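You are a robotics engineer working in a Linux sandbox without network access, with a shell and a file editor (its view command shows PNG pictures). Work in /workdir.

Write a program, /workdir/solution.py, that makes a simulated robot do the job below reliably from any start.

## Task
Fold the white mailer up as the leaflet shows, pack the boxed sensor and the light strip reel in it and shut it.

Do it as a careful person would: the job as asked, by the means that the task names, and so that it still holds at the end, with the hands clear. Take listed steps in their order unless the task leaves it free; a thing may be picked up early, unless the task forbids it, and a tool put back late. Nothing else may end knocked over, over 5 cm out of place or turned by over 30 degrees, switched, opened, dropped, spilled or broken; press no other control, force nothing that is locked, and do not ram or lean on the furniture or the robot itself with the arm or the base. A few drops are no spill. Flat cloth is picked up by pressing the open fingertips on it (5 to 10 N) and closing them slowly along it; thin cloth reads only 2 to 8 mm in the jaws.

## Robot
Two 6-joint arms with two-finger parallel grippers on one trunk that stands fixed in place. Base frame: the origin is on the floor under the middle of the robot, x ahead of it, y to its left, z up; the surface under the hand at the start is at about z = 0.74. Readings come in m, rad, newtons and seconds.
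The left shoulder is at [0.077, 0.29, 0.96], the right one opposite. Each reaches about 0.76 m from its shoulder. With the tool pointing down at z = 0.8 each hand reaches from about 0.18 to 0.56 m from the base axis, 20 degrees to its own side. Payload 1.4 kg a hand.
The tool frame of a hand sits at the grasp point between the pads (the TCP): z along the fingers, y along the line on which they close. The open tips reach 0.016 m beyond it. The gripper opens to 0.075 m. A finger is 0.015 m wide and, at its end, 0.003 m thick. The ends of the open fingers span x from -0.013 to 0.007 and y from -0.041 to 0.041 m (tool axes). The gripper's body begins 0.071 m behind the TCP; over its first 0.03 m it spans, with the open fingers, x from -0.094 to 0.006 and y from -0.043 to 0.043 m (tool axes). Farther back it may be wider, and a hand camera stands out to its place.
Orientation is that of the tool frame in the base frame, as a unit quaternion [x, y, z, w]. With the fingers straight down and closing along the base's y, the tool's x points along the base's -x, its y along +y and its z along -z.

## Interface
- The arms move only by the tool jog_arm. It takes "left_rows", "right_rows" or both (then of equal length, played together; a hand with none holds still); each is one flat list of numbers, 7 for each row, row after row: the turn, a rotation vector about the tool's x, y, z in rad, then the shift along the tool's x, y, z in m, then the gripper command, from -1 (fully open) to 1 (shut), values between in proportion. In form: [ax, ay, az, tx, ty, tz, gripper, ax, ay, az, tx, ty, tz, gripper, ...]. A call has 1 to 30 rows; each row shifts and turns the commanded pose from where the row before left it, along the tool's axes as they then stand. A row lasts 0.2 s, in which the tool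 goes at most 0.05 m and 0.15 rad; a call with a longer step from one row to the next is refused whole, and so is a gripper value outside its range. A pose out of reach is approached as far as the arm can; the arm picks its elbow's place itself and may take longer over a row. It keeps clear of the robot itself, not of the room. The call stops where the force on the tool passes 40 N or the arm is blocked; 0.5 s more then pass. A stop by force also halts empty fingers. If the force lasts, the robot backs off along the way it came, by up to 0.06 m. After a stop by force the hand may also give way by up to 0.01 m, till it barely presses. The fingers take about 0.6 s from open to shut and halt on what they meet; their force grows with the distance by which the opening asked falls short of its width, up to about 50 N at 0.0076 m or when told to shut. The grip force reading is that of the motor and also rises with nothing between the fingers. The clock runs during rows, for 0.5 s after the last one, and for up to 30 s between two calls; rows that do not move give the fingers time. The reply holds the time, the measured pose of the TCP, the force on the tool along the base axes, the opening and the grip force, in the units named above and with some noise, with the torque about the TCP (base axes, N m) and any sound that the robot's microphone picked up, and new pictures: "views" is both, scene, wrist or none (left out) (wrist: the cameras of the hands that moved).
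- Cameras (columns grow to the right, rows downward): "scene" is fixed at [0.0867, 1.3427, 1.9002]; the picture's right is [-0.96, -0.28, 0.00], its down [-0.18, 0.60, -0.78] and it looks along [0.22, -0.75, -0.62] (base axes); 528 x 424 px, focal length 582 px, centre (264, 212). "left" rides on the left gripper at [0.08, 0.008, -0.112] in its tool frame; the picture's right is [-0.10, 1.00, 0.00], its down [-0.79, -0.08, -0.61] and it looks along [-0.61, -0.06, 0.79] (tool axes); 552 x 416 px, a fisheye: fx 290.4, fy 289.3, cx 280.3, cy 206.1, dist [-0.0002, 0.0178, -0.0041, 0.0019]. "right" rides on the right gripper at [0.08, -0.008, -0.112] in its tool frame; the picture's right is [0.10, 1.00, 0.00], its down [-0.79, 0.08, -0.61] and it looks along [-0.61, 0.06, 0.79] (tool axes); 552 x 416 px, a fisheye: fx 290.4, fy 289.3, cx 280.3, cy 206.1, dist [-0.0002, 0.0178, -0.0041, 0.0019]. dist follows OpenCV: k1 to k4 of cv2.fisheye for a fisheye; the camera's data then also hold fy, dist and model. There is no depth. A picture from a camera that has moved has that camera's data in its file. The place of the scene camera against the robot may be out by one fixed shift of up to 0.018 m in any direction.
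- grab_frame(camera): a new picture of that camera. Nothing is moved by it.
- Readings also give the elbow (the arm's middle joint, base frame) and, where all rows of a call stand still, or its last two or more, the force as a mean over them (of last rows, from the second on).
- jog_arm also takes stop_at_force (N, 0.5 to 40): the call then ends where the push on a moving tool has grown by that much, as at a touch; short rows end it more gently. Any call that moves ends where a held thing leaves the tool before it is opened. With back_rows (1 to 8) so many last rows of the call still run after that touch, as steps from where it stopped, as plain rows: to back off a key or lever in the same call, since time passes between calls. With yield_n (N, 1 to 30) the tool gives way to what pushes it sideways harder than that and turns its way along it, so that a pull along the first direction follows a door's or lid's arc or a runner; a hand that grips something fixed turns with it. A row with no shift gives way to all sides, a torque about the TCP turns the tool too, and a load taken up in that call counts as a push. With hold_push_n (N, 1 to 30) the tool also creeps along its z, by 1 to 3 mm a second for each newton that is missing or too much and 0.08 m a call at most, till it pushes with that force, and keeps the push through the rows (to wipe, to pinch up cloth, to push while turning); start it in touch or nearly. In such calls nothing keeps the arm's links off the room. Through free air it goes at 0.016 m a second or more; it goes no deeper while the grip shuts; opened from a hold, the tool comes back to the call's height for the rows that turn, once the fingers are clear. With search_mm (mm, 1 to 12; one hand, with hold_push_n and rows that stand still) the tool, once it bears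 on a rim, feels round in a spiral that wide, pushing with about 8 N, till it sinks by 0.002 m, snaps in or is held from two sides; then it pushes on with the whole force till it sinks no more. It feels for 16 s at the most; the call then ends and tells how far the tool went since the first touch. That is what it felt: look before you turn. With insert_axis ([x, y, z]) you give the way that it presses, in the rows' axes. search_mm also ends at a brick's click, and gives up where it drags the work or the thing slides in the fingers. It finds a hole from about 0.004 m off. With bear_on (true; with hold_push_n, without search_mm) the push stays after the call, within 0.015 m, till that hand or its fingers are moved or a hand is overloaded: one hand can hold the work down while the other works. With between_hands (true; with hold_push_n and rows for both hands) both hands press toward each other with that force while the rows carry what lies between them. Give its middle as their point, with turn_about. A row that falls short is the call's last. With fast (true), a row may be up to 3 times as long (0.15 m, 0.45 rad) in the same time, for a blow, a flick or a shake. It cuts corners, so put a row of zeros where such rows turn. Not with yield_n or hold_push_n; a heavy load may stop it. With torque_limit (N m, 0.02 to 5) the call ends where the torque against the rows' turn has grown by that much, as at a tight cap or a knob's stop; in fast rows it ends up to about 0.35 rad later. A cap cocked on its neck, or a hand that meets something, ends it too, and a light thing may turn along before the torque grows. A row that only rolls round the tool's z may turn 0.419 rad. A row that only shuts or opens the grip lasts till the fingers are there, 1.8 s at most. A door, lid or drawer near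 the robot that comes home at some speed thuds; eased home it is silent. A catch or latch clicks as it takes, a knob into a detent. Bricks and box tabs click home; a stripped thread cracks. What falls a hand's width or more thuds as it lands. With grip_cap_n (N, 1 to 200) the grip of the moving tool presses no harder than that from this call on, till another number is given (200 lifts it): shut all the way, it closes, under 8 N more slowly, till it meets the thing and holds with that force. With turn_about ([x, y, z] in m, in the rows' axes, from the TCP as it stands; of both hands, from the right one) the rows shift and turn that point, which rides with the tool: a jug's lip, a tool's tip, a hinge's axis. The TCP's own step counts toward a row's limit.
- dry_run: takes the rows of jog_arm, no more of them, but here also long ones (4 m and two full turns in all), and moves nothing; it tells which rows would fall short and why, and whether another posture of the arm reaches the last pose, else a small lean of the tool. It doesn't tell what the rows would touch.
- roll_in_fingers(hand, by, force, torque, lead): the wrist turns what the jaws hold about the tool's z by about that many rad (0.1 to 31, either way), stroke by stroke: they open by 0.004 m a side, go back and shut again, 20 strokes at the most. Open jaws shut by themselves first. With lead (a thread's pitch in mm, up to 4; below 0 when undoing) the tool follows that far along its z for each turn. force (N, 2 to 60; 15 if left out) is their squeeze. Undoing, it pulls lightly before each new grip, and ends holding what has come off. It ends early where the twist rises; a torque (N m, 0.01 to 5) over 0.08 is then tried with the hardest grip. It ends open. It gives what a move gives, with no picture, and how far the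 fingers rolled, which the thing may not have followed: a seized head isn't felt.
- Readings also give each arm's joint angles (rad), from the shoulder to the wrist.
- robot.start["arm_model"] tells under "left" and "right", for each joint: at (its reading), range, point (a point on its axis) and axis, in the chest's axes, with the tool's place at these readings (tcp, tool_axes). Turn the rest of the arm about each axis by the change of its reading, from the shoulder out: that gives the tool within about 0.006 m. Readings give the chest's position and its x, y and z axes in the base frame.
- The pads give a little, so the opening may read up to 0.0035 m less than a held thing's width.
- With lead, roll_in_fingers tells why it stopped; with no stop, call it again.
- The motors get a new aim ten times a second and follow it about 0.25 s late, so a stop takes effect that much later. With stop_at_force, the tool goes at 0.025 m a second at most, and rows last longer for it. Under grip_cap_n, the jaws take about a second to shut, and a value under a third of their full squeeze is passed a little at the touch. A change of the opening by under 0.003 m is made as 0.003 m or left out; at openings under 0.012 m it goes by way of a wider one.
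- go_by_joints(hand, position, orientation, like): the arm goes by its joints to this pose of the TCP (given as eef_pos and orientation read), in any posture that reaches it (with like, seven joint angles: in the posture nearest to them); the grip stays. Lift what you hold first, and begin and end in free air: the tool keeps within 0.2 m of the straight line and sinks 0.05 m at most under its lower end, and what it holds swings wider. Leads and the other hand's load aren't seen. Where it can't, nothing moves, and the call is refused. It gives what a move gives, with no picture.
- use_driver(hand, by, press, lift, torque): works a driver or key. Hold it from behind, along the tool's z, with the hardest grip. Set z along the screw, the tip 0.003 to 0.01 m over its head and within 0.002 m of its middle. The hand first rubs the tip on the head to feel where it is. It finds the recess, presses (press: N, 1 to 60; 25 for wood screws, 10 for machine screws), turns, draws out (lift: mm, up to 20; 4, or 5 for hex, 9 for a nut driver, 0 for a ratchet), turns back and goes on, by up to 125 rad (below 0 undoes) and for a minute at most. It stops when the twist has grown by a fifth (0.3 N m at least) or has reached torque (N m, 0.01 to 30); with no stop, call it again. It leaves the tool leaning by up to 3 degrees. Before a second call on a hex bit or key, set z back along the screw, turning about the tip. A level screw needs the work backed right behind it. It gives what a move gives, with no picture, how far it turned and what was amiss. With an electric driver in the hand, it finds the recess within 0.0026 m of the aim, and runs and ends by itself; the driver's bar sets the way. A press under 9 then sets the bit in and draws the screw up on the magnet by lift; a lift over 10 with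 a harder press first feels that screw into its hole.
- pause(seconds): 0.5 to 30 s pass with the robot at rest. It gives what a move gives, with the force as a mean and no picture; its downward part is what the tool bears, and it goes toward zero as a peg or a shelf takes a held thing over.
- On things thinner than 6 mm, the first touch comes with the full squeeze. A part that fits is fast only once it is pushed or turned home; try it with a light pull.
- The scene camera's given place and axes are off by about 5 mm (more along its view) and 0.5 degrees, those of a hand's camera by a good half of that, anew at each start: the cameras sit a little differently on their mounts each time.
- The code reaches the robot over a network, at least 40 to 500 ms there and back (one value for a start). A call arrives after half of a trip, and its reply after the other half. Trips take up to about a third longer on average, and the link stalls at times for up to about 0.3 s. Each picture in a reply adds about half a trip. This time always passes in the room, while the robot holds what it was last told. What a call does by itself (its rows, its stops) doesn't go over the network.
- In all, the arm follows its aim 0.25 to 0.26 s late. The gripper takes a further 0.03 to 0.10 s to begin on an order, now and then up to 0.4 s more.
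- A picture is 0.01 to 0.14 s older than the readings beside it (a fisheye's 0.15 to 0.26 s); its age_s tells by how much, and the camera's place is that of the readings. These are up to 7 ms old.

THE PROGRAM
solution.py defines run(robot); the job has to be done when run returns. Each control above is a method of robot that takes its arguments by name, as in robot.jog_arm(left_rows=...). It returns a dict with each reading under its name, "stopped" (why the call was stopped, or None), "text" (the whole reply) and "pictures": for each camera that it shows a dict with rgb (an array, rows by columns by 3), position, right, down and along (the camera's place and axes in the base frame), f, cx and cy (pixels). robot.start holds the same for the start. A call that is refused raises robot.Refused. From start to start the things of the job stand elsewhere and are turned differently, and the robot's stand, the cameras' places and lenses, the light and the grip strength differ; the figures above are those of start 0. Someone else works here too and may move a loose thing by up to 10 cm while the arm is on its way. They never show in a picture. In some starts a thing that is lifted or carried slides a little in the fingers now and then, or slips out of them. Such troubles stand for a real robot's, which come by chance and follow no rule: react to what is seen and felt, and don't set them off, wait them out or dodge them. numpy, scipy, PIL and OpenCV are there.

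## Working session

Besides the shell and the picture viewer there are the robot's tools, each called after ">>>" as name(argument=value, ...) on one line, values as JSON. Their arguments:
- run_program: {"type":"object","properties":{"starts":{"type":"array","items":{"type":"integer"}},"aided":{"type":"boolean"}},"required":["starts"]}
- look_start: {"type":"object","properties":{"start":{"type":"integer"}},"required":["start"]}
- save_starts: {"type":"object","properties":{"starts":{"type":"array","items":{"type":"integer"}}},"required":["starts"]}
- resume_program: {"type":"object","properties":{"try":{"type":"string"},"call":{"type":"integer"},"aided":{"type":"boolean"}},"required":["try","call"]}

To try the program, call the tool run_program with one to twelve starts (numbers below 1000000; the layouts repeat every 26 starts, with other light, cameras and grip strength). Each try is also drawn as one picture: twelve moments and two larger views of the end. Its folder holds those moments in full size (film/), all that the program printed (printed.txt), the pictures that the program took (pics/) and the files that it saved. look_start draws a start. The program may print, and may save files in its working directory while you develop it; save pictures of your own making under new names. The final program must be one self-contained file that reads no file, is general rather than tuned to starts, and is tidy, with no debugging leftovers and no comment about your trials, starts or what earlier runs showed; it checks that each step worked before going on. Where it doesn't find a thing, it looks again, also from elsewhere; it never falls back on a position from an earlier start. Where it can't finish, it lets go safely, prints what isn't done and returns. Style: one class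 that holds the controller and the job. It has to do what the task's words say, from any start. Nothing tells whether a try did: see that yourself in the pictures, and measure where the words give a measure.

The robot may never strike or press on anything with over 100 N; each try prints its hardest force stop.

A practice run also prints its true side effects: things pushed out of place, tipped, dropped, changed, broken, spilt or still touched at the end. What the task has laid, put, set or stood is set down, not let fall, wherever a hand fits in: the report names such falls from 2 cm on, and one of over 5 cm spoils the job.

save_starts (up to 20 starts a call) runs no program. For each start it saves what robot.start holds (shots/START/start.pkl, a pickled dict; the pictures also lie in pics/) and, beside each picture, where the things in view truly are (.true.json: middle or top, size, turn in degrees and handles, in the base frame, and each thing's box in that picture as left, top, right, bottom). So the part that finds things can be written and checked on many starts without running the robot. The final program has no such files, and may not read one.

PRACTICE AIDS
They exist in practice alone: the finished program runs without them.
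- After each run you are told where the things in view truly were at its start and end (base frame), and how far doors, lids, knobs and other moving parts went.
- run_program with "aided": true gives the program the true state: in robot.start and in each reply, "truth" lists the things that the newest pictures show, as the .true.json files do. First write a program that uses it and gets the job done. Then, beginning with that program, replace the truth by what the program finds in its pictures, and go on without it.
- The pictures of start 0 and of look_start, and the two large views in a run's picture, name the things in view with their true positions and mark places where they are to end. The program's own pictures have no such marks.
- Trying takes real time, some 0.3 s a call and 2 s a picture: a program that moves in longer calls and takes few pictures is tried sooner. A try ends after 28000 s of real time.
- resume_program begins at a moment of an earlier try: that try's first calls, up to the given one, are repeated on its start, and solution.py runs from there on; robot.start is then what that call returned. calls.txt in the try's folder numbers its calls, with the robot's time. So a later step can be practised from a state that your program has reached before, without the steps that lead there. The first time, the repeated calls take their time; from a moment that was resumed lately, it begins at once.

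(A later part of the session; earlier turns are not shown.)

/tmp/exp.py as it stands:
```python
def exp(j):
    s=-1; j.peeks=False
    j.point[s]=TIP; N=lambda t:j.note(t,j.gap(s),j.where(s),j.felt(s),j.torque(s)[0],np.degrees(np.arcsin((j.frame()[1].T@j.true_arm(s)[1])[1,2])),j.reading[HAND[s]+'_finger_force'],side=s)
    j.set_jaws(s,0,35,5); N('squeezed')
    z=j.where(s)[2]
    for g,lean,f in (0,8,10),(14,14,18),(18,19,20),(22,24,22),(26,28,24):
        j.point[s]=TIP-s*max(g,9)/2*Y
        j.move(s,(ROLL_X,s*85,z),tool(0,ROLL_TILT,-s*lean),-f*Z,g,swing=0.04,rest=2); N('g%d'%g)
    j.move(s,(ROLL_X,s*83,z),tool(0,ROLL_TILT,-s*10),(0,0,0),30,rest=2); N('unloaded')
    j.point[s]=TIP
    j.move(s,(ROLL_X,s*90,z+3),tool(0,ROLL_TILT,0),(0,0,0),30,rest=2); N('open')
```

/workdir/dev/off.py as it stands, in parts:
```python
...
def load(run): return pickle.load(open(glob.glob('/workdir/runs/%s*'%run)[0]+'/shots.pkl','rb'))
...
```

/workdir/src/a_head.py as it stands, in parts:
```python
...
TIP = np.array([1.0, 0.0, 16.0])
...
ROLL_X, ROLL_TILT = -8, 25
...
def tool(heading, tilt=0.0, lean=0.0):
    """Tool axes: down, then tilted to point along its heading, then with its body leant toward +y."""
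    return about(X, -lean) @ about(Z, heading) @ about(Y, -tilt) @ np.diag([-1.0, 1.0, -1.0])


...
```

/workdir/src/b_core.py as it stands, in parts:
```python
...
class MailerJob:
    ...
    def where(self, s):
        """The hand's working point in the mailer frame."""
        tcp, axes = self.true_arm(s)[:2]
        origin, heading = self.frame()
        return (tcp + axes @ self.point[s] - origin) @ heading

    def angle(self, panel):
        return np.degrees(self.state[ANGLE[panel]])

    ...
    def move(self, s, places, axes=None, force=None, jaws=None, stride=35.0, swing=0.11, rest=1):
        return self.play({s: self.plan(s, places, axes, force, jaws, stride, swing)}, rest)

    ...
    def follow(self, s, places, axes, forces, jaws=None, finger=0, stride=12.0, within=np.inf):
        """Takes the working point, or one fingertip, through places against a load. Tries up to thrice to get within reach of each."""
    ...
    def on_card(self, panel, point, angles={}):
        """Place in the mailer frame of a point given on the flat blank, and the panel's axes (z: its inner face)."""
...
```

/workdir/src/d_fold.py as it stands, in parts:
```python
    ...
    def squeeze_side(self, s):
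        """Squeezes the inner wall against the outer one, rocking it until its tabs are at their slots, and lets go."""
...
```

```bash
cd /workdir; cat src/f_pack.py; cat dev/mk.sh; cat dev/ed.py; ls dev ck
```

```text
    # ---------------------------------------------------------------- the sensor and the reel

    def spot_reel(self, view, floor):
        """Where a black ring round a white label shows, and how clearly."""
        height = floor + ITEMS["reel"]["height"]
        seen, light, white = (self.table_map(view, image, height, 2) for image in (1 + 0 * view["green"], view["rgb"].max(2), view["rgb"].min(2)))
        offset = 2 * np.mgrid[-22:23, -22:23]
        radius, sector = np.hypot(*offset), np.floor(np.arctan2(*offset) / np.pi * 4) % 8

        def mean(image, mask):
            share = cv2.filter2D(seen, -1, mask / mask.sum())
            return np.where(share > 0.6, cv2.filter2D(image, -1, mask / mask.sum()) / np.maximum(share, 0.6), np.nan)

        ring = np.array([mean(2 * light - white, (abs(radius - 24) < 2.5) & (sector == k)) for k in range(8)])
        around = np.array([mean(2 * light - white, (abs(radius - 39) < 4) & (sector == k)) for k in range(8)])
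        label = mean(np.minimum(2 * white - light, 0.9), radius < 17)
        darkest = np.nan_to_num(ring).sum(0) / np.maximum(np.isfinite(ring).sum(0), 1)
        score = np.nan_to_num(label - (darkest + np.nan_to_num(ring).max(0)) / 2) * ((around > ring + 0.08).sum(0) >= 5)
        row, column = np.unravel_index(score.argmax(), score.shape)
        return (np.array([2.0 * row, 2.0 * column - 700, 0]), score.max()) if score.max() > 0.2 else None

    def spot_sensor(self, view, floor):
        """Where the outline of a blue carton fits, and how well."""
        red, green, blue = np.moveaxis(view["rgb"], 2, 0)
        item = ITEMS["sensor"]
        seen, blueness = (self.table_map(view, image, floor + item["height"], 2) for image in (1 + 0 * red, blue - (red + 3 * green) / 4))
        density = cv2.blur(((blueness > 0.2) * 1.0)[:420], (25, 25))
        if density.max() < 0.3:
            return None
        row, column = np.clip(np.unravel_index(density.argmax(), density.shape), 50, (450, 650))
        seen, blueness = (image[row - 50:row + 50, column - 50:column + 50] for image in (seen, blueness))
        solid = np.zeros((100, 100), np.float32)
        cv2.fillConvexPoly(solid, cv2.convexHull(cv2.findNonZero(np.uint8(blueness > 0.42 * np.percentile(blueness, 96)))), 1)
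        eye = self.camera(view, self.state)[1]
        foot = (eye[:2] - [2 * row, 2 * column - 700]) * item["height"] / (eye[2] - TABLE - floor)
        best = 0, None
        for heading in np.radians(np.arange(-90, 90, 2)):
            corners = np.array([(x, y) for x in (-40, 40) for y in (-25, 25)]) @ turn(heading * Z)[:2, :2].T
            shape = np.zeros((81, 81), np.float32)
            cv2.fillConvexPoly(shape, cv2.convexHull(np.int32((np.r_[corners, corners + foot][:, ::-1] / 2 + 40) * 16)), 1, shift=4)
            score = cv2.filter2D((2 * solid - 1) * seen, -1, shape, borderType=cv2.BORDER_CONSTANT) / max(shape.sum(), solid.sum())
            i, j = np.unravel_index(score.argmax(), score.shape)
            if score.max() > best[0]:
                best = score.max(), np.array([2.0 * (row - 50 + i), 2.0 * (column - 50 + j) - 700, heading])
        return best[::-1] if best[0] > 0.45 else None

    def spot(self, name, view, floor=0.0):
        """The pose (x, y, heading) in the base frame of an item that lies flat, and a score, or None."""
        return (self.spot_sensor if name == "sensor" else self.spot_reel)(view, floor)

    @staticmethod
    def grasp_for(name, pose, tilts):
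        """The margin of reach, the hand, and the tool's heading in the base frame and its tilt for taking an item."""
        s, corners, options = 1 if pose[1] > 0 else -1, np.vstack(hand_parts(75)), []
        for heading in np.degrees(pose[2]) + np.array([-180, 0, 180]) if name == "sensor" else range(-75, 76, 15):
            for tilt in tilts:
                axes = tool(heading, tilt)
                places = [np.array([*pose[:2], TABLE + 20]) - back * axes[:, 2] for back in (0, 100)]
                hand = np.vstack([corners @ axes.T + place for place in places])
                trunk = np.maximum(hand[:, 0] - TRUNK_FRONT, hand[:, 2] - TRUNK_TOP).min()
                margin = min(*(inverse(s, place, axes)[1] for place in places), trunk / 160, 0.35)
                options.append((margin - abs(heading) / 2000 - abs(tilt - CARRY_TILT) / 500, s, heading, tilt))
        return max(options)

    def seek(self, name):
        """Looks for an item where it was last seen, then over the rest of the table."""
        side = np.sign(self.items[name][1] if name in self.items else ITEMS[name]["slot"])
        spots = [self.items[name][:2]] if name in self.items else []
        spots += [(x, s * y) for s in (side, -side) for x, y in ((430, 330), (300, 300), (560, 420), (330, 480), (300, 100))]
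        for x, y in spots:
            s = 1 if y > 0 else -1
            place = np.clip(x - 30, 290, 480), s * max(abs(y), 240), 220
            heading = np.degrees(np.arctan2(y - place[1], 150))
            self.hover({-s: self.aside(-s), s: (*self.in_base(place, tool(heading, np.clip((x - 290) / 8, 3, 35))), 75)})
            found = self.spot(name, self.take_view(s))
            if found:
                self.items[name] = found[0]
                return
        raise Unfinished(f"the {name} is not to be seen")

    def pull_near(self, s, name):
        """Slides an item that is too far to take toward the shoulder, under the fingertips."""
        x, y = self.items[name][:2]
        heading = np.degrees(np.arctan2(y - 300 * s, x - 60))
        place, axes = self.in_base((x, y, ITEMS[name]["height"]), tool(heading, 50))
        way = unit(axes[:, 2] * [-1, -1, 0])
        self.hover({s: (place + 80 * Z, axes, 22)})
        self.point[s] = lowest_edge(axes)
        self.settle(s, place + 10 * Z, tolerance=3)
        self.move(s, place, force=-6 * Z, stride=4, rest=0)
        self.follow(s, [place + step * way for step in range(15, 150, 20)], axes, 3 * way - 6 * Z)
        self.items[name][:2] = (self.frame()[0] + self.frame()[1] @ self.where(s))[:2]
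        self.let_go(s, 80)

    def holds(self, s, name):
        return abs(self.gap(s) - ITEMS[name]["width"] + 1.5) < 6

    def take(self, name, tilts):
        """Finds an item and takes it just off the table. Gives the hand that holds it and the tool's tilt."""
        self.hover({s: self.aside(s) for s in HAND})
        known = name in self.items
        for _ in range(10):
            if not known:
                self.seek(name)
            pose = self.items[name]
            margin, s, heading, tilt = self.grasp_for(name, pose, tilts)
            if margin < 0.05 and np.linalg.norm(pose[:2] - [60, 300 * s]) > 480:
                self.pull_near(s, name)
                known = False
                continue
            place, axes = self.in_base((*pose[:2], 0), tool(heading, tilt))
            self.hover({s: (place + 35 * Z - 60 * axes[:, 2], axes, 75)})
            found = self.spot(name, self.take_view(s))
            self.note("spotted", pose, found[0] if found else 0)
            known = found is not None
            if not known:
                continue
            self.items[name] = found[0]
            if np.linalg.norm(found[0][:2] - pose[:2]) > 12 or abs(np.sin(found[0][2] - pose[2])) > 0.15:
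                continue
            heading += np.degrees(np.arctan(np.tan(found[0][2] - pose[2])))
            place, axes = self.in_base((*found[0][:2], 5), tool(heading, tilt))
            place += 11 * axes[:, 2] * [1, 1, 0]
            self.settle(s, [place - 35 * axes[:, 2], place], axes, tolerance=2, stride=15)
            self.set_jaws(s, 0, 12, 8)
            self.move(s, place + 14 * Z, stride=8)
            self.note("taken", self.gap(s), self.where(s) - place, peek=s)
            if self.holds(s, name):
                return s, tilt
            self.set_jaws(s, 75)
            self.let_go(s)
            known = False
        raise Unfinished(f"the {name} could not be taken")

    def carry(self, s, name, places, axes, stride=25.0):
        """Carries an item through places for as long as it stays in the jaws, and sets it down at the last one."""
        for place, own in zip(places, np.broadcast_to(axes, (len(places), 3, 3))):
            if not self.holds(s, name):
                break
            self.move(s, place, own, stride=stride, rest=0)
            self.items[name] = np.r_[(self.frame()[0] + self.frame()[1] @ self.where(s))[:2], 0]
        held = self.holds(s, name)
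        if held:
            self.move(s, places[-1], force=-3 * Z, stride=5, rest=2)
            self.note("down", self.where(s), self.felt(s), self.gap(s), peek=s)
            self.set_jaws(s, ITEMS[name]["width"] + 9, rest=4)
        back = self.frame()[1].T @ self.aim[s][1][:, 2]
        self.move(s, self.where(s) + np.array([25 * Z, 95 * Z - 35 * back]), force=(0, 0, 0))
        return held

    def room_at(self, name, place):
        """How far an item at a place of the base frame is from where the blank, and the hands at its edges, will be."""
        def distance(pose):
            return np.linalg.norm((EDGE_POINT @ turn(pose[2] * Z).T)[:, :2] + pose[:2] - place[:2], axis=1).min()

        goals = self.bench(112), self.bench(62)
        way = np.linspace([*self.state[:2], wrapped(self.state[2])], goals[0], 12)
        return min(min(map(distance, way)) - 25, min(map(distance, goals)) - 75) - ITEMS[name]["radius"]

    def lies_well(self, name):
        """Whether an item is handy for packing, and out of the way of what is still to be folded."""
        pose = self.items[name]
        return self.grasp_for(name, pose, [CARRY_TILT])[0] > 0.1 and (len(self.locked) == 2 or self.room_at(name, pose) > 0)

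    def make_room(self, name):
        """Moves an item to a better place if it needs one."""
        if name not in self.items:
            self.seek(name)
        for _ in self.until(lambda: self.lies_well(name), f"the {name} could not be set aside"):
            s, tilt = self.take(name, (CARRY_TILT, 15, 0, -15))
            spots = [np.array([x, s * y]) for x in np.arange(max(self.table_edge + 70, 360), 500, 20) for y in range(300, 480, 20)]
            spot = max(spots, key=lambda at: min(self.room_at(name, at), 20) - np.linalg.norm(at - self.items[name][:2]) / 20)
            place, axes = self.in_base((*spot, 5), tool(0, tilt))
            self.carry(s, name, np.linspace(self.where(s), place + 14 * Z, 4)[1:].tolist() + [place],
                       [self.axes(s), self.axes(s), axes, axes])
            self.seek(name)

    def pack(self, name):
        """Sets an item down in its half of the tray. Tells whether it lies there."""
        self.make_room(name)
        s, slot = self.take(name, [CARRY_TILT])[0], ITEMS[name]["slot"]
        level, leaning = tool(0, CARRY_TILT), tool(0, CARRY_TILT, -np.sign(slot) * 8)
        self.move(s, (-10, s * 200, 22), level, rest=2)
        self.look(s, widely=True)
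        places = [(-10, s * 160, 88), (-6, slot * 0.7, 88), (0, slot * 0.8, 55), (6, slot, 22), (8, slot, 11)]
        placed = self.carry(s, name, places, [level, level, leaning, leaning, leaning])
        self.hover({s: ((-75, slot, 150), tool(0, 8), 75)})
        self.see(s)
        found = self.spot(name, self.take_view(s), CARD)
        inside = found and (abs(self.in_base((*found[0][:2], 0), np.eye(3))[0][:2]) < [45, 75]).all()
        self.note("inside", placed, self.in_base((*found[0][:2], 0), np.eye(3))[0] if found else 0, found[1] if found else 0)
        return inside or placed

    def fill(self):
        for name in ITEMS:
            for _ in self.until(lambda: name in self.packed, f"the {name} does not stay in the jaws"):
                if self.pack(name):
                    self.packed.add(name)
#!/bin/bash
cd /workdir; cat - > /tmp/exp.py; cat src/a_head.py src/b_core.py src/c_job.py src/d_fold.py src/e_lid.py src/f_pack.py src/g_run.py src/z_dev.py /tmp/exp.py > solution.py; [ "$1" = - ] || python3 dev/mock.py "$@"
def sub(f,a,b,n=1):
    p='/workdir/src/%s.py'%f; t=open(p).read()
    assert t.count(a)>=1,('missing',a[:60]); assert n!=1 or t.count(a)==1,('many',a[:60])
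    open(p,'w').write(t.replace(a,b))
def fn(f,name,new):
    """replace a whole method"""
    import re
    p='/workdir/src/%s.py'%f; t=open(p).read()
    m=re.search(r'^    def %s\(.*?(?=^    def |^    @|^    # ---|^def |\Z)'%name,t,re.S|re.M); assert m,name
    end=m.end()==len(t)
    new=new.strip('\n')+('\n' if end else '\n\n') if new.strip() else ''
    open(p,'w').write(t[:m.start()]+new+t[m.end():])
ck:
1010.50_0.4531.pkl
1096.70_0.3956.pkl
116.70_0.5666.pkl
122.00_0.4269.pkl
156.80_0.2950.pkl
174.10_0.3289.pkl
180.10_0.3027.pkl
182.50_0.3086.pkl
185.50_0.3820.pkl
20.80_0.3245.pkl
21.50_0.3216.pkl
22.30_0.3236.pkl
23.50_0.3265.pkl
24.40_0.3236.pkl
24.70_0.3255.pkl
242.30_0.3841.pkl
25.60_0.3239.pkl
257.30_0.4126.pkl
26.60_0.3252.pkl
262.70_0.5672.pkl
269.50_0.4079.pkl
27.00_0.3244.pkl
279.60_0.3826.pkl
298.60_0.4088.pkl
301.70_0.4100.pkl
301.70_0.4135.pkl
309.90_0.4079.pkl
313.40_0.4172.pkl
336.40_0.3920.pkl
360.40_0.3831.pkl
370.40_0.3781.pkl
386.30_0.3765.pkl
414.60_0.3766.pkl
417.10_0.3784.pkl
418.70_0.3752.pkl
428.30_0.3776.pkl
431.50_0.3834.pkl
432.40_0.3705.pkl
443.50_0.3695.pkl
459.80_0.3719.pkl
476.20_0.3757.pkl
477.30_0.3638.pkl
477.90_0.3684.pkl
482.90_0.3728.pkl
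490.70_0.4158.pkl
498.00_0.3792.pkl
509.40_0.4159.pkl
51.90_0.3383.pkl
525.40_0.4158.pkl
53.00_0.2987.pkl
53.70_0.3045.pkl
530.10_0.3734.pkl
531.10_0.3664.pkl
534.10_0.4254.pkl
538.50_0.3684.pkl
540.30_0.3610.pkl
55.90_0.3119.pkl
556.50_0.4254.pkl
562.50_0.3751.pkl
565.00_0.4257.pkl
574.50_0.3854.pkl
58.40_0.3839.pkl
608.60_0.3607.pkl
617.60_0.3476.pkl
64.60_0.3094.pkl
680.60_0.3779.pkl
683.00_0.2924.pkl
717.80_0.4565.pkl
718.50_0.4089.pkl
746.90_0.4570.pkl
747.80_0.4591.pkl
780.10_0.3853.pkl
795.20_0.4153.pkl
80.30_0.3147.pkl
805.00_0.3766.pkl
814.30_0.3852.pkl
815.70_0.4146.pkl
819.20_0.3963.pkl
825.40_0.4116.pkl
857.10_0.3291.pkl
866.20_0.3202.pkl
896.20_0.3013.pkl
95.30_0.4243.pkl

dev:
base0.py
base1.py
cal1.py
cal2.py
cam.py
ed.py
flat.py
items.py
kin.py
kin0.py
lag.py
layouts.py
lib.py
mk.sh
mock.py
off.py
stiff.py
t1.py
titems.py
view.py
zoom.py
```

```bash
cd /workdir; cat dev/mock.py | head -60; grep -n -A45 "CK roll_side" runs/086_start1/printed.txt | head -80
```

```text
"""kinematic stand-in with clearance checks. usage: mock.py START | mock.py ckTIME"""
import pickle,json,sys,os,io,contextlib,numpy as np,glob,inspect,warnings
from scipy.spatial import cKDTree, Delaunay
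warnings.simplefilter('ignore')
os.chdir('/tmp')
G={}; exec(compile(open('/workdir/solution.py').read(),'solution.py','exec'),G); globals().update({k:v for k,v in G.items() if not k.startswith('__')})
arg=sys.argv[1] if len(sys.argv)>1 else '11'
cache={}
def cloud(gap):
    g=int(gap/8)*8
    if g not in cache:
        P=[]
        for part in hand_parts(g):
            d=part[:,None]+(part[None]-part[:,None])*np.linspace(0,1,9)[:,None,None,None]; P.append(d.reshape(-1,3))
        P=np.vstack(P); cache[g]=P[np.unique(np.round(P/5),axis=0,return_index=True)[1]]
    return cache[g]
FL=np.argwhere(LABELS[::3,::3]>=0)*3; FK=LABELS[FL[:,0],FL[:,1]]; FP=np.c_[FL-300,0*FK]
rep={}
def body(s,tcp,R,gap):
    q=inverse(s,tcp,R)[0]; P=forward(s,q)[2]; w=tcp+R@[-44,0,-166.3]
    links=np.vstack([np.linspace(P[2],P[3],8),np.linspace(P[3],w,3)])
    return cloud(gap)@R.T+tcp,links
def check(j,s,others):
    fr=[f for f in inspect.stack(0) if f.filename=='solution.py' and f.function not in('order','plan','move','settle','play','follow','<dictcomp>','run','hover','f','let_go','back_out')][0]
    key='%s:%d %s'%(fr.function,fr.lineno,HAND[s][0]); tcp,R=j.aim[s]; C,L=body(s,tcp,R,j.jaws[s]); far=C[cloud(j.jaws[s])[:,2]<-12]
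    C2,L2=body(-s,*j.aim[-s],j.jaws[-s]); T=cKDTree(C2)
    rots,sh=place_panels(j.state); W=np.einsum('nij,nj->ni',rots[FK],FP)+sh[FK]; up=W[:,2]>748
    A=np.vstack([C,L]); r=np.r_[np.zeros(len(C)),np.full(len(L),35)]
    trunk=(np.linalg.norm(np.maximum(np.c_[A[:,0]-155,abs(A[:,1])-450,A[:,2]-860],0),axis=1)-r).min()
    v=dict(ik=inverse(s,tcp,R)[1]*100,table=far[:,2].min()-740,trunk=trunk,hand=min(T.query(C)[0].min(),T.query(L)[0].min()-35,cKDTree(L2).query(C)[0].min()-35,cKDTree(L2).query(L)[0].min()-70))
    tc,Rc=others[:2]; Cc,Lc=body(s,tc,Rc,j.jaws[s]); A=np.vstack([Cc,Lc])
    v['cmdtrunk']=(np.linalg.norm(np.maximum(np.c_[A[:,0]-155,abs(A[:,1])-450,A[:,2]-860],0),axis=1)-np.r_[np.zeros(len(Cc)),np.full(len(Lc),35)]).min()
    v['cmdik']=inverse(s,tc,Rc)[1]*100
    Cd,Ld=body(-s,*j.command[-s],j.jaws[-s]); v['cmdhand']=min(T.query(Cc)[0].min(),cKDTree(Cd).query(Cc)[0].min(),cKDTree(Ld).query(Lc)[0].min()-70)
    if up.any():
        d,i=cKDTree(W[up]).query(far)
        for k in set(FK[up][i[d<8]]): v[SHORT[PANELS[k]]]=d[FK[up][i]==k].min()
    for k,x in v.items():
        if x<dict(ik=8,table=6,trunk=15,hand=20,cmdtrunk=15,cmdhand=15,cmdik=1).get(k,6): rep.setdefault(key,{})[k]=min(x,rep.get(key,{}).get(k,99))
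L0=[i for i,l in enumerate(open('/workdir/solution.py')) if l.startswith('def exp')][0]
class Robot:
    class Refused(Exception): pass
    def __init__(s):
        s.start=pickle.load(open('/workdir/shots/%s/start.pkl'%(11 if arg[:2]=='ck' else arg),'rb')); s.s=dict(s.start); s.s['text']='heard: click'; s.s['stopped']=None
        if arg[:2]=='ck':
            f=max(glob.glob('/workdir/ck/%s*'%arg[2:]),key=os.path.getmtime); s.start['t']=float(f[12:].split('_')[0]); s.start['left_eef_pos']=[float(f[12:-4].split('_')[1]),0,1]
    def sync(s):
        j=s.j
        for h in HAND:
            q=inverse(h,*j.aim[h])[0]; p,R=forward(h,q-j.joint_error(h,q,j.rising[h],j.state))[:2]
            s.s[HAND[h]+'_eef_pos']=list(p/1000); s.s[HAND[h]+'_orientation']=list(Rotation.from_matrix(R).as_quat()); s.s[HAND[h]+'_finger_gap']=max(j.jaws[h],8*(j.jaws[h]==0))/1000
        return dict(s.s)
    def jog_arm(s,**k):
        assert len({len(v) for n,v in k.items() if 'rows' in n})==1
        for h in HAND.values():
            if h+'_rows' in k: r=np.reshape(k[h+'_rows'],(-1,7)); assert 0<len(r)<=30 and abs(r[:,6]).max()<=1
        s.s['t']+=0.7+0.2*len(r); return s.sync()
    def go_by_joints(s,**k): return s.pause(seconds=0.5)
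    def pause(s,seconds): return s.sync()
    def grab_frame(s,camera): return dict(s.s)
17:== CK roll_side(-1) 345 534.1
18-== CK squeeze 362 556.5
19-   rolled 25.2 [ -8.3 -80.2  19.2] [-1.7 -1.9  0.6] 0.9 [88.9 74.  90.2]
20-   squeezed 9.2 [ -8.2 -85.6  19.1] [-1.9 -3.4  2.2] 33.5 [ 90.4  67.3 112.6]
21-   level 8.5 [ -7.6 -86.9  19.2] [ 0.9  3.3 -1.9] 38.1 [ 90.2  63.4 116.4]
22-   12N 8.5 [ -7.6 -87.   19.2] [ 1.4  2.9 -2. ] 38.4 [ 90.2  63.3 116.5]
23-   push8 8.5 [ -8.8 -87.   18.2] [0.8 4.7 5.3] 38.8 [ 90.2  63.  116.8]
24-   push16 8.7 [-10.1 -87.6  16.9] [ 3.9  4.8 13. ] 39.2 [ 90.2  62.9 116.9]
25-   push24 8.7 [-13.8 -90.   14.5] [ 1.4  3.3 19. ] 38.9 [ 90.2  62.9 116.9]
26-   push30 8.7 [-14.2 -90.   13.3] [ 2.3  4.6 23.4] 38.7 [ 90.2  62.9 116.9]
27-   unloaded 9.0 [ -8.5 -85.8  18.8] [ 2.4  1.2 -1.5] 12.0 [ 90.3  62.9 116.9]
28-   open 26.0 [ -8.9 -83.8  19.1] [ 2.2  2.2 -0.8] 0.1 [ 89.3  61.9 105.6]
29-ASSERT
```

```bash
cd /workdir; cat > dev/roll1.py <<'E'
def rpath(j,s,steps):
    path=[]
    for outer,top,inner,along,lean,force,gap in steps:
        angles={("outer",s):outer,("top",s):top,("inner",s):inner}
        place,card=j.on_card(("inner",s),(ROLL_X,s*(163+along),-1.5),angles)
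        th=outer+top+inner-90
        b=np.radians(np.interp(th,[-90,0,60,140],[-90,0,52,100]))
        push=force*(-Z if gap is None else np.array([0,-s*np.cos(b),-np.sin(b)]))
        gap=(96-s*place[1])/np.cos(np.radians(lean)) if gap is None else gap
        path.append((place,tool(0,ROLL_TILT,s*lean),push,gap))
    return zip(*path)
def roll(j,s,d,bending):
    raising=[(j.angle(("outer",s))-14,0,20,d+2,68,0,0),(56,2,22,d+1,66,2,0),(72,2,22,d,62,2.2,20),(89,4,23,d,56,2.5,45)]
    sweeping=[(90,*step,None) for step in ((76,25,18,30,2),(72,24,34,24,1.5),(72,24,50,18,1.5),(86,29,50,15,2),(97,39,49,11,2.5),(97,56,48,5,2),(97,66,47,-3,1))]
    places,axes,forces,gaps=rpath(j,s,raising+bending)
    j.point[s]=TIP
    j.move(s,[(ROLL_X,s*250,j.where(s)[2]),places[0]-50*axes[0][:,2],places[0]],axes[0],jaws=0)
    j.follow(s,places[1:],axes[1:],forces[1:],gaps[1:],finger=-s)
    j.follow(s,*rpath(j,s,sweeping),finger=-s)
E
(cat dev/roll1.py; cat <<'E'
def exp(j):
    j.trace=3; s=-1
    roll(j,s,10,[(90,t,i,d,l,f,45) for t,i,d,l,f in ((10,30,10,52,7),(20,36,10,46,12),(38,40,10,38,15),(62,42,10,30,16),(84,42,10.5,22,16),(100,42,11,18,16))])
    j.squeeze_side(s)
E
) | dev/mk.sh -
```

```text
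(no output)
```

>>> resume_program(try="086_start1", call=345, aided=true)

```text
start 1: the program ran to its end; ended at 572 s after 41 calls; force stops 0; side effects: kit mailer left back ear is still touched; picture: runs/089_start1/film.png
truly, at the start (base frame, m): white mailer middle [0.456, 0.085, 0.741], turned -97.0 degrees; boxed sensor middle [0.395, 0.417, 0.749], turned -142.0 degrees; white mailer inside top [0.46, 0.084, 0.743], turned -97.0 degrees; light strip reel middle [0.539, -0.174, 0.748], turned -31.0 degrees; white mailer left front ear middle [0.383, 0.209, 0.741], turned to -0.0 degrees (shut 90.0, open 0.0); white mailer left inner wall middle [0.478, 0.278, 0.741], turned to 0.0 degrees (shut 90.0, open 0.0); white mailer right inner wall middle [0.433, -0.108, 0.741], turned to 0.0 degrees (shut 90.0, open 0.0); white mailer left wall top middle [0.474, 0.244, 0.741], turned to 0.0 degrees (shut 90.0, open 0.0); white mailer right wall top middle [0.437, -0.074, 0.741], turned to 0.0 degrees (shut 90.0, open 0.0); white mailer left outer wall middle [0.47, 0.209, 0.741], turned to -0.0 degrees (shut 90.0, open 0.0)
truly, at the end (base frame, m): white mailer middle [0.411, 0.008, 0.742], turned -95.0 degrees; boxed sensor middle [0.395, 0.417, 0.749], turned -142.0 degrees; white mailer inside top [0.415, 0.008, 0.743], turned -95.0 degrees; light strip reel middle [0.497, -0.362, 0.748], turned -31.0 degrees; white mailer left back ear middle [0.454, 0.091, 0.774], turned to 98.0 degrees (shut 90.0, open 0.0); white mailer left front ear middle [0.388, 0.102, 0.772], turned to 86.3 degrees (shut 90.0, open 0.0); white mailer right inner wall middle [0.402, -0.096, 0.811], turned to 64.7 degrees (shut 90.0, open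 0.0); white mailer left outer wall middle [0.423, 0.133, 0.742], turned to 0.7 degrees (shut 90.0, open 0.0); white mailer right wall top middle [0.4, -0.124, 0.794], turned to 38.5 degrees (shut 90.0, open 0.0); white mailer right lid wing middle [0.472, -0.103, 0.859], turned to 0.1 degrees (shut 90.0, open 0.0); white mailer left wall top middle [0.426, 0.168, 0.742], turned to 0.9 degrees (shut 90.0, open 0.0); white mailer left lid wing middle [0.489, 0.107, 0.859], turned to 5.3 degrees (shut 90.0, open 0.0); white mailer right front ear middle [0.372, -0.08, 0.772], turned to 86.4 degrees (shut 90.0, open 0.0); white mailer back wall middle [0.471, 0.003, 0.773], turned to 83.2 degrees (shut 90.0, open 0.0); white mailer right outer wall middle [0.401, -0.104, 0.766], turned to 51.2 degrees (shut 90.0, open 0.0); white mailer right back ear middle [0.438, -0.088, 0.774], turned to 81.3 degrees (shut 90.0, open 0.0)
truly, parts that move: white mailer left front ear turns from 90 (shut) to 0 (open) degrees: -0 at the start, -0 to 86.4 on the way, 86.3 at the end; white mailer left inner wall turns from 90 (shut) to 0 (open) degrees: 0 at the start, 0 to 18.7 on the way, 18.7 at the end; white mailer right inner wall turns from 90 (shut) to 0 (open) degrees: 0 at the start, 0 to 112.2 on the way, 64.7 at the end; white mailer left wall top turns from 90 (shut) to 0 (open) degrees: 0 at the start, 0 to 0.9 on the way, 0.9 at the end; white mailer right wall top turns from 90 (shut) to 0 (open) degrees: 0 at the start, 0 to 70.9 on the way, 38.5 at the end; white mailer left outer wall turns from 90 (shut) to 0 (open) degrees: -0 at the start, -0 to 0.8 on the way, 0.7 at the end; white mailer left back ear turns from 90 (shut) to 0 (open) degrees: 96.1 at the start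, 93.9 to 98 on the way, 98 at the end; white mailer left lid wing turns from 90 (shut) to 0 (open) degrees: 5.3 at the start, 5.3 to 5.3 on the way, 5.3 at the end
   follow [  -8.  -135.5   70.1] [ 2.7 -2.4 -6.7] [0.  2.  0.3] [59.3  1.2 20.9]
   follow [  -8.  -115.    78.1] [ 0.7 -1.4 -3.3] [ 0.6  2.5 -1.6] [73.3  1.2 20.9]
   follow [ -8.  -90.9  80.9] [ 1.8 -1.5 -1.1] [ 0.9  2.6 -2.9] [90.3  3.2 24.1]
   follow [ -8.  -86.8  79.8] [ 1.6 -0.3  0.3] [ 1.1  5.8 -6.1] [90.4  9.4 31.5]
   follow [ -8.  -83.5  77.8] [ 1.9 -0.8  1.5] [  1.2   8.  -11.1] [90.5 26.2 39.1]
   follow [ -8.  -79.6  73.5] [ 1.9 -0.6  5.2] [  1.2   6.4 -15.1] [90.4 60.4 39.1]
   follow [ -8.  -77.1  66.8] [2.8 2.4 2.1] [  0.6   1.3 -15.6] [90.3 66.1 48.2]
   follow [ -8.  -77.   60.3] [ 5.5  3.5 11.7] [  0.9  -1.8 -16.1] [89.8 68.9 90.6]
   follow [ -8.  -78.5  55.6] [ 6.7  4.9 10.8] [ -0.   -5.6 -12.3] [88.8 70.9 93.2]
   follow [ -8.  -68.6  64.2] [ 5.3  8.2 11.4] [ 0.  0. -2.] [86.2 59.9 74.5]
   follow [ -8.  -52.8  64.6] [5.8 4.3 5.3] [-0.4 -0.   0.5] [87.4 49.3 65.4]
   follow [ -8.  -36.9  62.9] [3.9 2.3 1.2] [-0.   0.3  0.7] [90.  45.4 59.5]
   follow [ -8.  -40.5  45.3] [ 0.2  2.7 -0.6] [ 0.5  0.9 -0.4] [90.1 52.  68.3]
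   follow [ -8.  -51.3  29.5] [-1.3 -0.  -1.5] [ 0.8  1.6 -1.7] [86.8 60.5 79.3]
   follow [ -8.  -63.3  21.7] [-0.6 -2.7 -2.6] [ 0.9  1.7 -1.6] [88.2 65.5 89.1]
   follow [ -8.  -71.2  19.2] [-0.6 -3.5 -0.5] [ 1.1  1.7 -1.2] [90.4 69.2 96.1]
   squeezed 9.0 [ -8.  -84.7  20.2] [ 90.4  67.8 112.2]
   leant 9.5 [ -8.4 -85.9  18.2] [ 90.4  68.8 111.2]
   open 26.5 [ -8.4 -83.5  19.1] [ 89.3  63.7 104.9]
DONE
```

```bash
cd /workdir; ls runs/089_start1/pics | head -30; python3 - <<'E'
import cv2,glob,numpy as np
fs=sorted(glob.glob('/workdir/runs/089_start1/pics/*right.png'))
fs=fs[-19:]
ims=[cv2.resize(cv2.imread(f)[170:350,170:410],None,fx=2,fy=2,interpolation=cv2.INTER_CUBIC) for f in fs[3:9]]
cv2.imwrite('/tmp/m.png',np.vstack([np.hstack(ims[:3]),np.hstack(ims[3:])]))
print(fs[3:9])
E
```

```text
397_right.json
397_right.png
399_right.json
399_right.png
401_right.json
401_right.png
403_right.json
403_right.png
405_right.json
405_right.png
407_right.json
407_right.png
409_right.json
409_right.png
411_right.json
411_right.png
413_right.json
413_right.png
415_right.json
415_right.png
417_right.json
417_right.png
419_right.json
419_right.png
421_right.json
421_right.png
423_right.json
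423_right.png
426_right.json
426_right.png
['/workdir/runs/089_start1/pics/403_right.png', '/workdir/runs/089_start1/pics/405_right.png', '/workdir/runs/089_start1/pics/407_right.png', '/workdir/runs/089_start1/pics/409_right.png', '/workdir/runs/089_start1/pics/411_right.png', '/workdir/runs/089_start1/pics/413_right.png']
```

View /tmp/m.png

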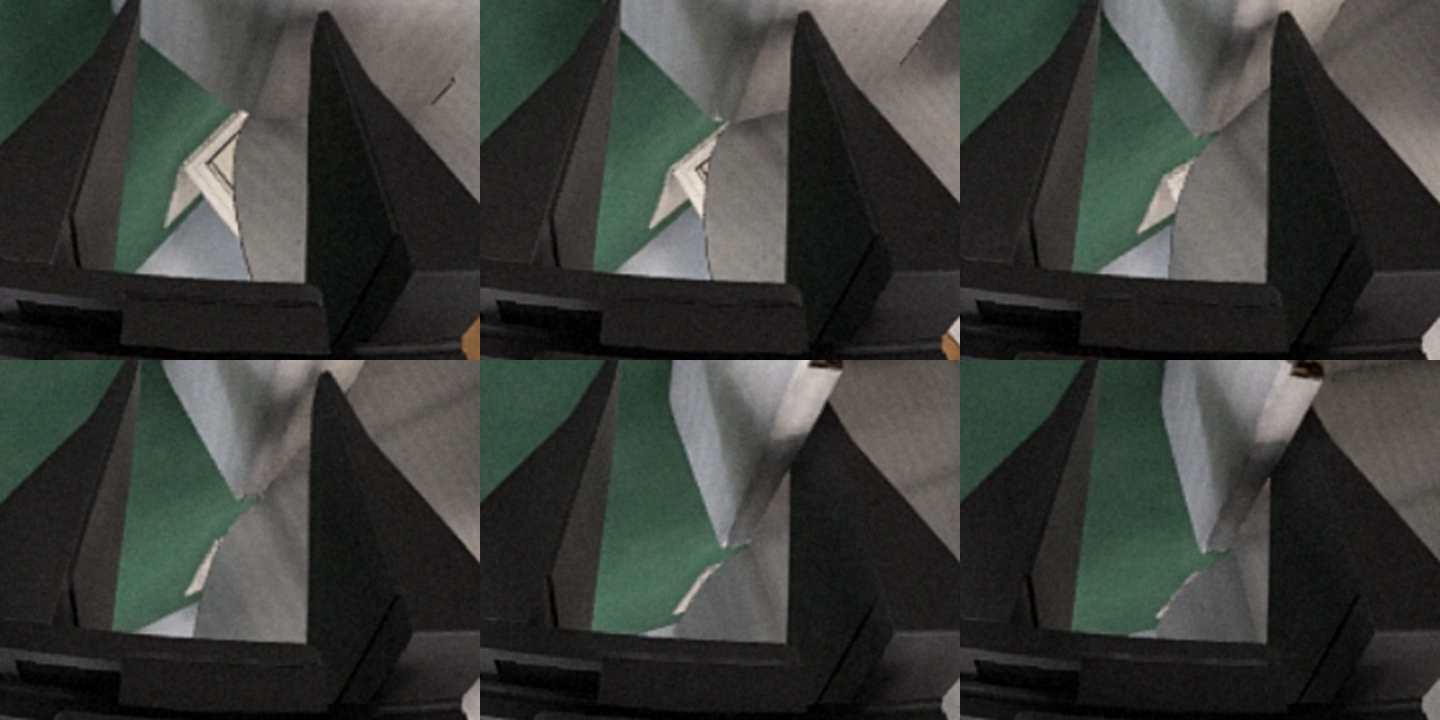

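```bash
cd /workdir; cat > dev/roll2.py <<'E'
def rpath(j,s,steps):
    path=[]
    for outer,top,inner,along,lean,inward,down,gap in steps:
        angles={("outer",s):outer,("top",s):top,("inner",s):inner}
        place,card=j.on_card(("inner",s),(ROLL_X,s*(163+along),-1.5),angles)
        gap=(94.7-s*place[1])/np.cos(np.radians(lean)) if gap is None else gap
        path.append((place,tool(0,ROLL_TILT,s*lean),np.array([0,-s*inward,-down]),gap))
    return zip(*path)
def roll(j,s,d=8):
    steps=[(j.angle(("outer",s))-14,0,20,d+4,68,0,0,0),(56,2,22,d+3,66,2,0,0),(72,2,22,d+2,60,2.2,0,12),(89,4,23,d+2,52,2.5,0,21),
      (90,10,30,d+1,48,6,4,21),(90,24,38,d+1,46,8,10,21),(90,45,40,d,44,9,15,None),(90,65,42,d,35,7,20,None),(90,85,42,d,26,6,23,None),(90,100,45,d+1,20,5,24,None),
      (90,98,50,14,16,4,18,None),(90,95,58,24,10,3,10,None),(90,92,65,36,4,2,6,None),(90,90,70,47,0,1,4,None)]
    places,axes,forces,gaps=rpath(j,s,steps)
    j.point[s]=TIP
    j.move(s,[(ROLL_X,s*250,j.where(s)[2]),places[0]-50*axes[0][:,2],places[0]],axes[0],jaws=0)
    j.follow(s,places[1:],axes[1:],forces[1:],gaps[1:],finger=-s)
E
(cat dev/roll2.py; cat <<'E'
def exp(j):
    j.trace=3; s=-1
    roll(j,s)
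    j.squeeze_side(s)
E
) | dev/mk.sh -
```

```text
(no output)
```

>>> resume_program(try="086_start1", call=345, aided=true)

```text
start 1: the program ran to its end; ended at 569 s after 36 calls; force stops 0; side effects: kit mailer left back ear is still touched; picture: runs/090_start1/film.png
truly, at the start (base frame, m): white mailer middle [0.456, 0.085, 0.741], turned -97.0 degrees; boxed sensor middle [0.395, 0.417, 0.749], turned -142.0 degrees; white mailer inside top [0.46, 0.084, 0.743], turned -97.0 degrees; light strip reel middle [0.539, -0.174, 0.748], turned -31.0 degrees; white mailer left front ear middle [0.383, 0.209, 0.741], turned to -0.0 degrees (shut 90.0, open 0.0); white mailer left inner wall middle [0.478, 0.278, 0.741], turned to 0.0 degrees (shut 90.0, open 0.0); white mailer right inner wall middle [0.433, -0.108, 0.741], turned to 0.0 degrees (shut 90.0, open 0.0); white mailer left wall top middle [0.474, 0.244, 0.741], turned to 0.0 degrees (shut 90.0, open 0.0); white mailer right wall top middle [0.437, -0.074, 0.741], turned to 0.0 degrees (shut 90.0, open 0.0); white mailer left outer wall middle [0.47, 0.209, 0.741], turned to -0.0 degrees (shut 90.0, open 0.0)
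truly, at the end (base frame, m): white mailer middle [0.414, 0.002, 0.742], turned -93.0 degrees; boxed sensor middle [0.395, 0.417, 0.749], turned -142.0 degrees; white mailer inside top [0.418, 0.002, 0.743], turned -93.0 degrees; light strip reel middle [0.497, -0.362, 0.748], turned -31.0 degrees; white mailer left back ear middle [0.454, 0.087, 0.774], turned to 95.9 degrees (shut 90.0, open 0.0); white mailer left front ear middle [0.387, 0.095, 0.772], turned to 86.4 degrees (shut 90.0, open 0.0); white mailer left outer wall middle [0.421, 0.127, 0.742], turned to 0.7 degrees (shut 90.0, open 0.0); white mailer right inner wall middle [0.407, -0.102, 0.81], turned to 62.0 degrees (shut 90.0, open 0.0); white mailer right wall top middle [0.406, -0.13, 0.794], turned to 43.1 degrees (shut 90.0, open 0.0); white mailer left wall top middle [0.423, 0.162, 0.742], turned to 0.9 degrees (shut 90.0, open 0.0); white mailer right lid wing middle [0.478, -0.107, 0.859], turned to 0.1 degrees (shut 90.0, open 0.0); white mailer left lid wing middle [0.488, 0.103, 0.859], turned to 5.3 degrees (shut 90.0, open 0.0); white mailer right front ear middle [0.377, -0.087, 0.772], turned to 86.4 degrees (shut 90.0, open 0.0); white mailer back wall middle [0.474, -0.002, 0.773], turned to 83.0 degrees (shut 90.0, open 0.0); white mailer right outer wall middle [0.407, -0.111, 0.766], turned to 51.2 degrees (shut 90.0, open 0.0); white mailer right back ear middle [0.444, -0.094, 0.774], turned to 81.2 degrees (shut 90.0, open 0.0)
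truly, parts that move: white mailer left front ear turns from 90 (shut) to 0 (open) degrees: -0 at the start, -0 to 86.4 on the way, 86.4 at the end; white mailer left inner wall turns from 90 (shut) to 0 (open) degrees: 0 at the start, 0 to 18.7 on the way, 18.7 at the end; white mailer right inner wall turns from 90 (shut) to 0 (open) degrees: 0 at the start, 0 to 111 on the way, 62 at the end; white mailer left wall top turns from 90 (shut) to 0 (open) degrees: 0 at the start, 0 to 0.9 on the way, 0.9 at the end; white mailer right wall top turns from 90 (shut) to 0 (open) degrees: 0 at the start, 0 to 77.8 on the way, 43.1 at the end; white mailer left outer wall turns from 90 (shut) to 0 (open) degrees: -0 at the start, -0 to 0.8 on the way, 0.7 at the end; white mailer left back ear turns from 90 (shut) to 0 (open) degrees: 96.1 at the start, 92.1 to 96.2 on the way, 95.9 at the end; white mailer left lid wing turns from 90 (shut) to 0 (open) degrees: 5.3 at the start, 5.3 to 5.3 on the way, 5.3 at the end
   follow [  -8.  -135.5   70.1] [ 3.1 -2.3 -4.7] [0. 2. 0.] [58.9  1.2 20.9]
   follow [  -8.  -115.    78.1] [-1.6 -3.4 -7.9] [ 0.6  2.3 -1. ] [74.2  1.6 21.8]
   follow [ -8.  -90.9  80.9] [ 0.5 -3.7 -6.3] [ 0.6  2.2 -2. ] [89.8  3.1 24.9]
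   follow [ -8.  -87.4  79.1] [ 0.7 -2.4 -1.8] [ 1.   5.6 -7. ] [90.4  9.4 34.2]
   follow [ -8.  -83.2  76.3] [ 1.2 -2.   0.5] [  1.    7.1 -13. ] [90.4 26.1 44.5]
   follow [ -8.  -80.6  71.6] [ 2.7 -1.3  6.3] [  0.8   7.2 -17.5] [90.4 61.2 49. ]
   follow [ -8.  -79.   66.5] [5.2 0.  8.4] [  0.    3.2 -20.2] [89.8 65.5 80.9]
   !! 361 ['stopped in row 2 (right hand): the held thing left the tool; the commanded pose is now the measured one']
   follow [ -8.  -79.1  61.5] [17.   7.2 21.1] [ -0.7   0.5 -20.5] [88.7 76.3 86. ]
   follow [ -8.  -80.1  56.9] [15.4  6.4 16.1] [ -1.   -1.1 -17.4] [88.9 77.8 89. ]
   follow [ -8.  -77.7  52.5] [21.5  9.7 19.3] [ -0.8  -1.1 -10.6] [89.1 75.7 93.2]
   follow [ -8.  -74.1  43.3] [13.5  9.9  9.1] [-0.3 -1.1 -2. ] [88.8 72.5 90.3]
   follow [ -8.  -70.9  31.8] [ 5.   8.2 -1.8] [ 0.4 -1.3  2.3] [88.6 71.1 87.1]
   follow [ -8.  -68.8  20.9] [-2.8 10.1 -7.1] [ 1.5 -1.1  2.1] [89.6 72.4 89.5]
   squeezed 9.5 [ -5.3 -95.   27.9] [ 90.4  69.  111. ]
   leant 10.9 [ -9.2 -94.5  26.8] [ 90.4  73.5 106.6]
   !! 379 ["right hand out of reach, approached as far as the arm can: row 1 (row 1: the arm can't take that pose from this posture; short by 0.0 m and 0.052 rad)"]
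   open 25.7 [ -6.7 -92.9  29.5] [ 89.2  65.7 102.6]
DONE
```

```bash
cd /workdir; for s in 1 4 8 18 22; do echo "--- $s"; grep -o " F=[0-9]*\| B=[0-9]*\|CK [a-z_]*(*-*1*)*" runs/084_start$s/log.txt | tr '\n' ' '; echo; done; for r in 081_start3 081_start0 082_start0 083_start0; do echo $r; cat runs/$r/log.txt runs/$r/printed.txt 2>/dev/null | grep -o " F=[0-9]*\| B=[0-9]*\|CK [a-z_]*(*-*1*)*"  | tr '\n' ' '; echo; done; python3 - <<'E'
import pickle
sh=pickle.load(open('/workdir/runs/084_start1/shots.pkl','rb'))
t=sh[-1]['truth']
for k in ('white mailer','right back ear','right front ear','right wall top','right inner wall','right outer wall','front wall','back wall'): print(k,t.get(k))
E
```

```text
--- 1
CK make_room( CK fold_front  F=60  F=28  F=161  F=92 CK fold_back  F=89  B=41  B=139  B=78 CK fold_ears(-1)  B=65  F=86  F=92 CK fold_ears(1)  B=55  B=61  F=87  F=92 CK fold_side(-1)  B=80  F=89  B=82 
--- 4
CK make_room(  F=60  F=28  F=160  F=90 CK fold_back  B=41  B=139  B=78 CK fold_ears(-1)  B=69  F=86  F=90 CK fold_ears(1)  B=63  F=84  F=91 CK fold_side(-1)  B=81  B=85  F=86 
--- 8
CK make_room( CK fold_front  F=59  F=28  F=161  F=91 CK fold_back  B=44  B=138  B=77 CK fold_ears(-1)  B=70  F=84  F=90 CK fold_ears(1)  B=62  F=84  F=91 CK fold_side(-1)  B=80  F=88 
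--- 18
CK make_room( CK make_room( CK fold_front  F=59  F=28  F=161  F=92 CK fold_back  B=42  B=139  B=78 CK fold_ears(-1)  B=65  F=86  F=91 CK fold_ears(1)  B=60  F=86  F=91 CK fold_side(-1)  B=81  B=84  F=88 
--- 22
CK make_room( CK fold_front  F=60  F=29  F=151  F=87 CK fold_back  B=40  B=138  B=78 CK fold_ears(-1)  B=66 CK fold_ears(1)  F=84  F=88 CK fold_side(-1)  B=81  B=84  F=84 
081_start3
CK make_room( CK make_room(  F=60  F=29  F=160  F=91 CK fold_back  B=42  B=139  B=78 CK fold_ears(-1)  B=67  F=88  F=92 CK fold_ears(1)  B=61  F=87  F=92 CK fold_side(-1)  B=80  B=83 CK fold_side(1)  B=88 CK pack( CK pack( CK fold_flaps(1)  B=85  B=90 CK fold_flaps(-1) CK lower_lid(1) 
081_start0
CK make_room( CK fold_front  F=60  F=29  F=161  F=93 CK fold_back  B=40  B=139  B=80 CK fold_ears(-1)  B=64  F=88  F=92 CK fold_ears(1)  F=87  F=92  F=82  F=82 CK fold_side(-1)  B=81  B=84 CK fold_side(1)  F=88  B=88  F=91  B=90 
082_start0
 F=88  B=88 
083_start0
 F=88  B=88 
white mailer {'name': 'white mailer', 'centre': [0.421, -0.002, 0.741], 'size': [0.186, 0.113, 0.003], 'yaw': -88.0, 'tilt': 0, 'foot_top_z': [0.74, 0.743]}
right back ear {'name': 'white mailer right back ear', 'centre': [0.461, -0.098, 0.775], 'handles': [[0.442, -0.104, 0.773]], 'moves': 'turns', 'axis': [-0.13, 0.0, -0.99], 'pivot': [0.485, -0.09, 0.773], 'now': 73.8, 'shut_open': [90.0, 0.0]}
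right front ear {'name': 'white mailer right front ear', 'centre': [0.393, -0.094, 0.772], 'handles': [[0.412, -0.095, 0.768]], 'moves': 'turns', 'axis': [0.01, 0.0, 1.0], 'pivot': [0.368, -0.094, 0.774], 'now': 86.3, 'shut_open': [90.0, 0.0]}
right wall top {'name': 'white mailer right wall top', 'centre': [0.426, -0.158, 0.756], 'moves': 'turns', 'axis': [-1.0, -0.03, 0.0], 'pivot': [0.426, -0.157, 0.752], 'now': 62.3, 'shut_open': [90.0, 0.0]}
right inner wall {'name': 'white mailer right inner wall', 'centre': [0.425, -0.129, 0.752], 'handles': [[0.424, -0.106, 0.747]], 'moves': 'turns', 'axis': [-1.0, -0.03, 0.0], 'pivot': [0.426, -0.159, 0.759], 'now': 119.9, 'shut_open': [90.0, 0.0]}
right outer wall {'name': 'white mailer right outer wall', 'centre': [0.425, -0.126, 0.747], 'moves': 'turns', 'axis': [-1.0, -0.03, 0.0], 'pivot': [0.424, -0.095, 0.741], 'now': 9.4, 'shut_open': [90.0, 0.0]}
front wall {'name': 'white mailer front wall', 'centre': [0.365, -0.004, 0.773], 'moves': 'turns', 'axis': [-0.03, 1.0, 0.0], 'pivot': [0.365, -0.004, 0.741], 'now': 90.3, 'shut_open': [90.0, 0.0]}
back wall {'name': 'white mailer back wall', 'centre': [0.482, 0.0, 0.773], 'moves': 'turns', 'axis': [0.03, -1.0, 0.0], 'pivot': [0.478, 0.0, 0.741], 'now': 82.3, 'shut_open': [90.0, 0.0]}
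```

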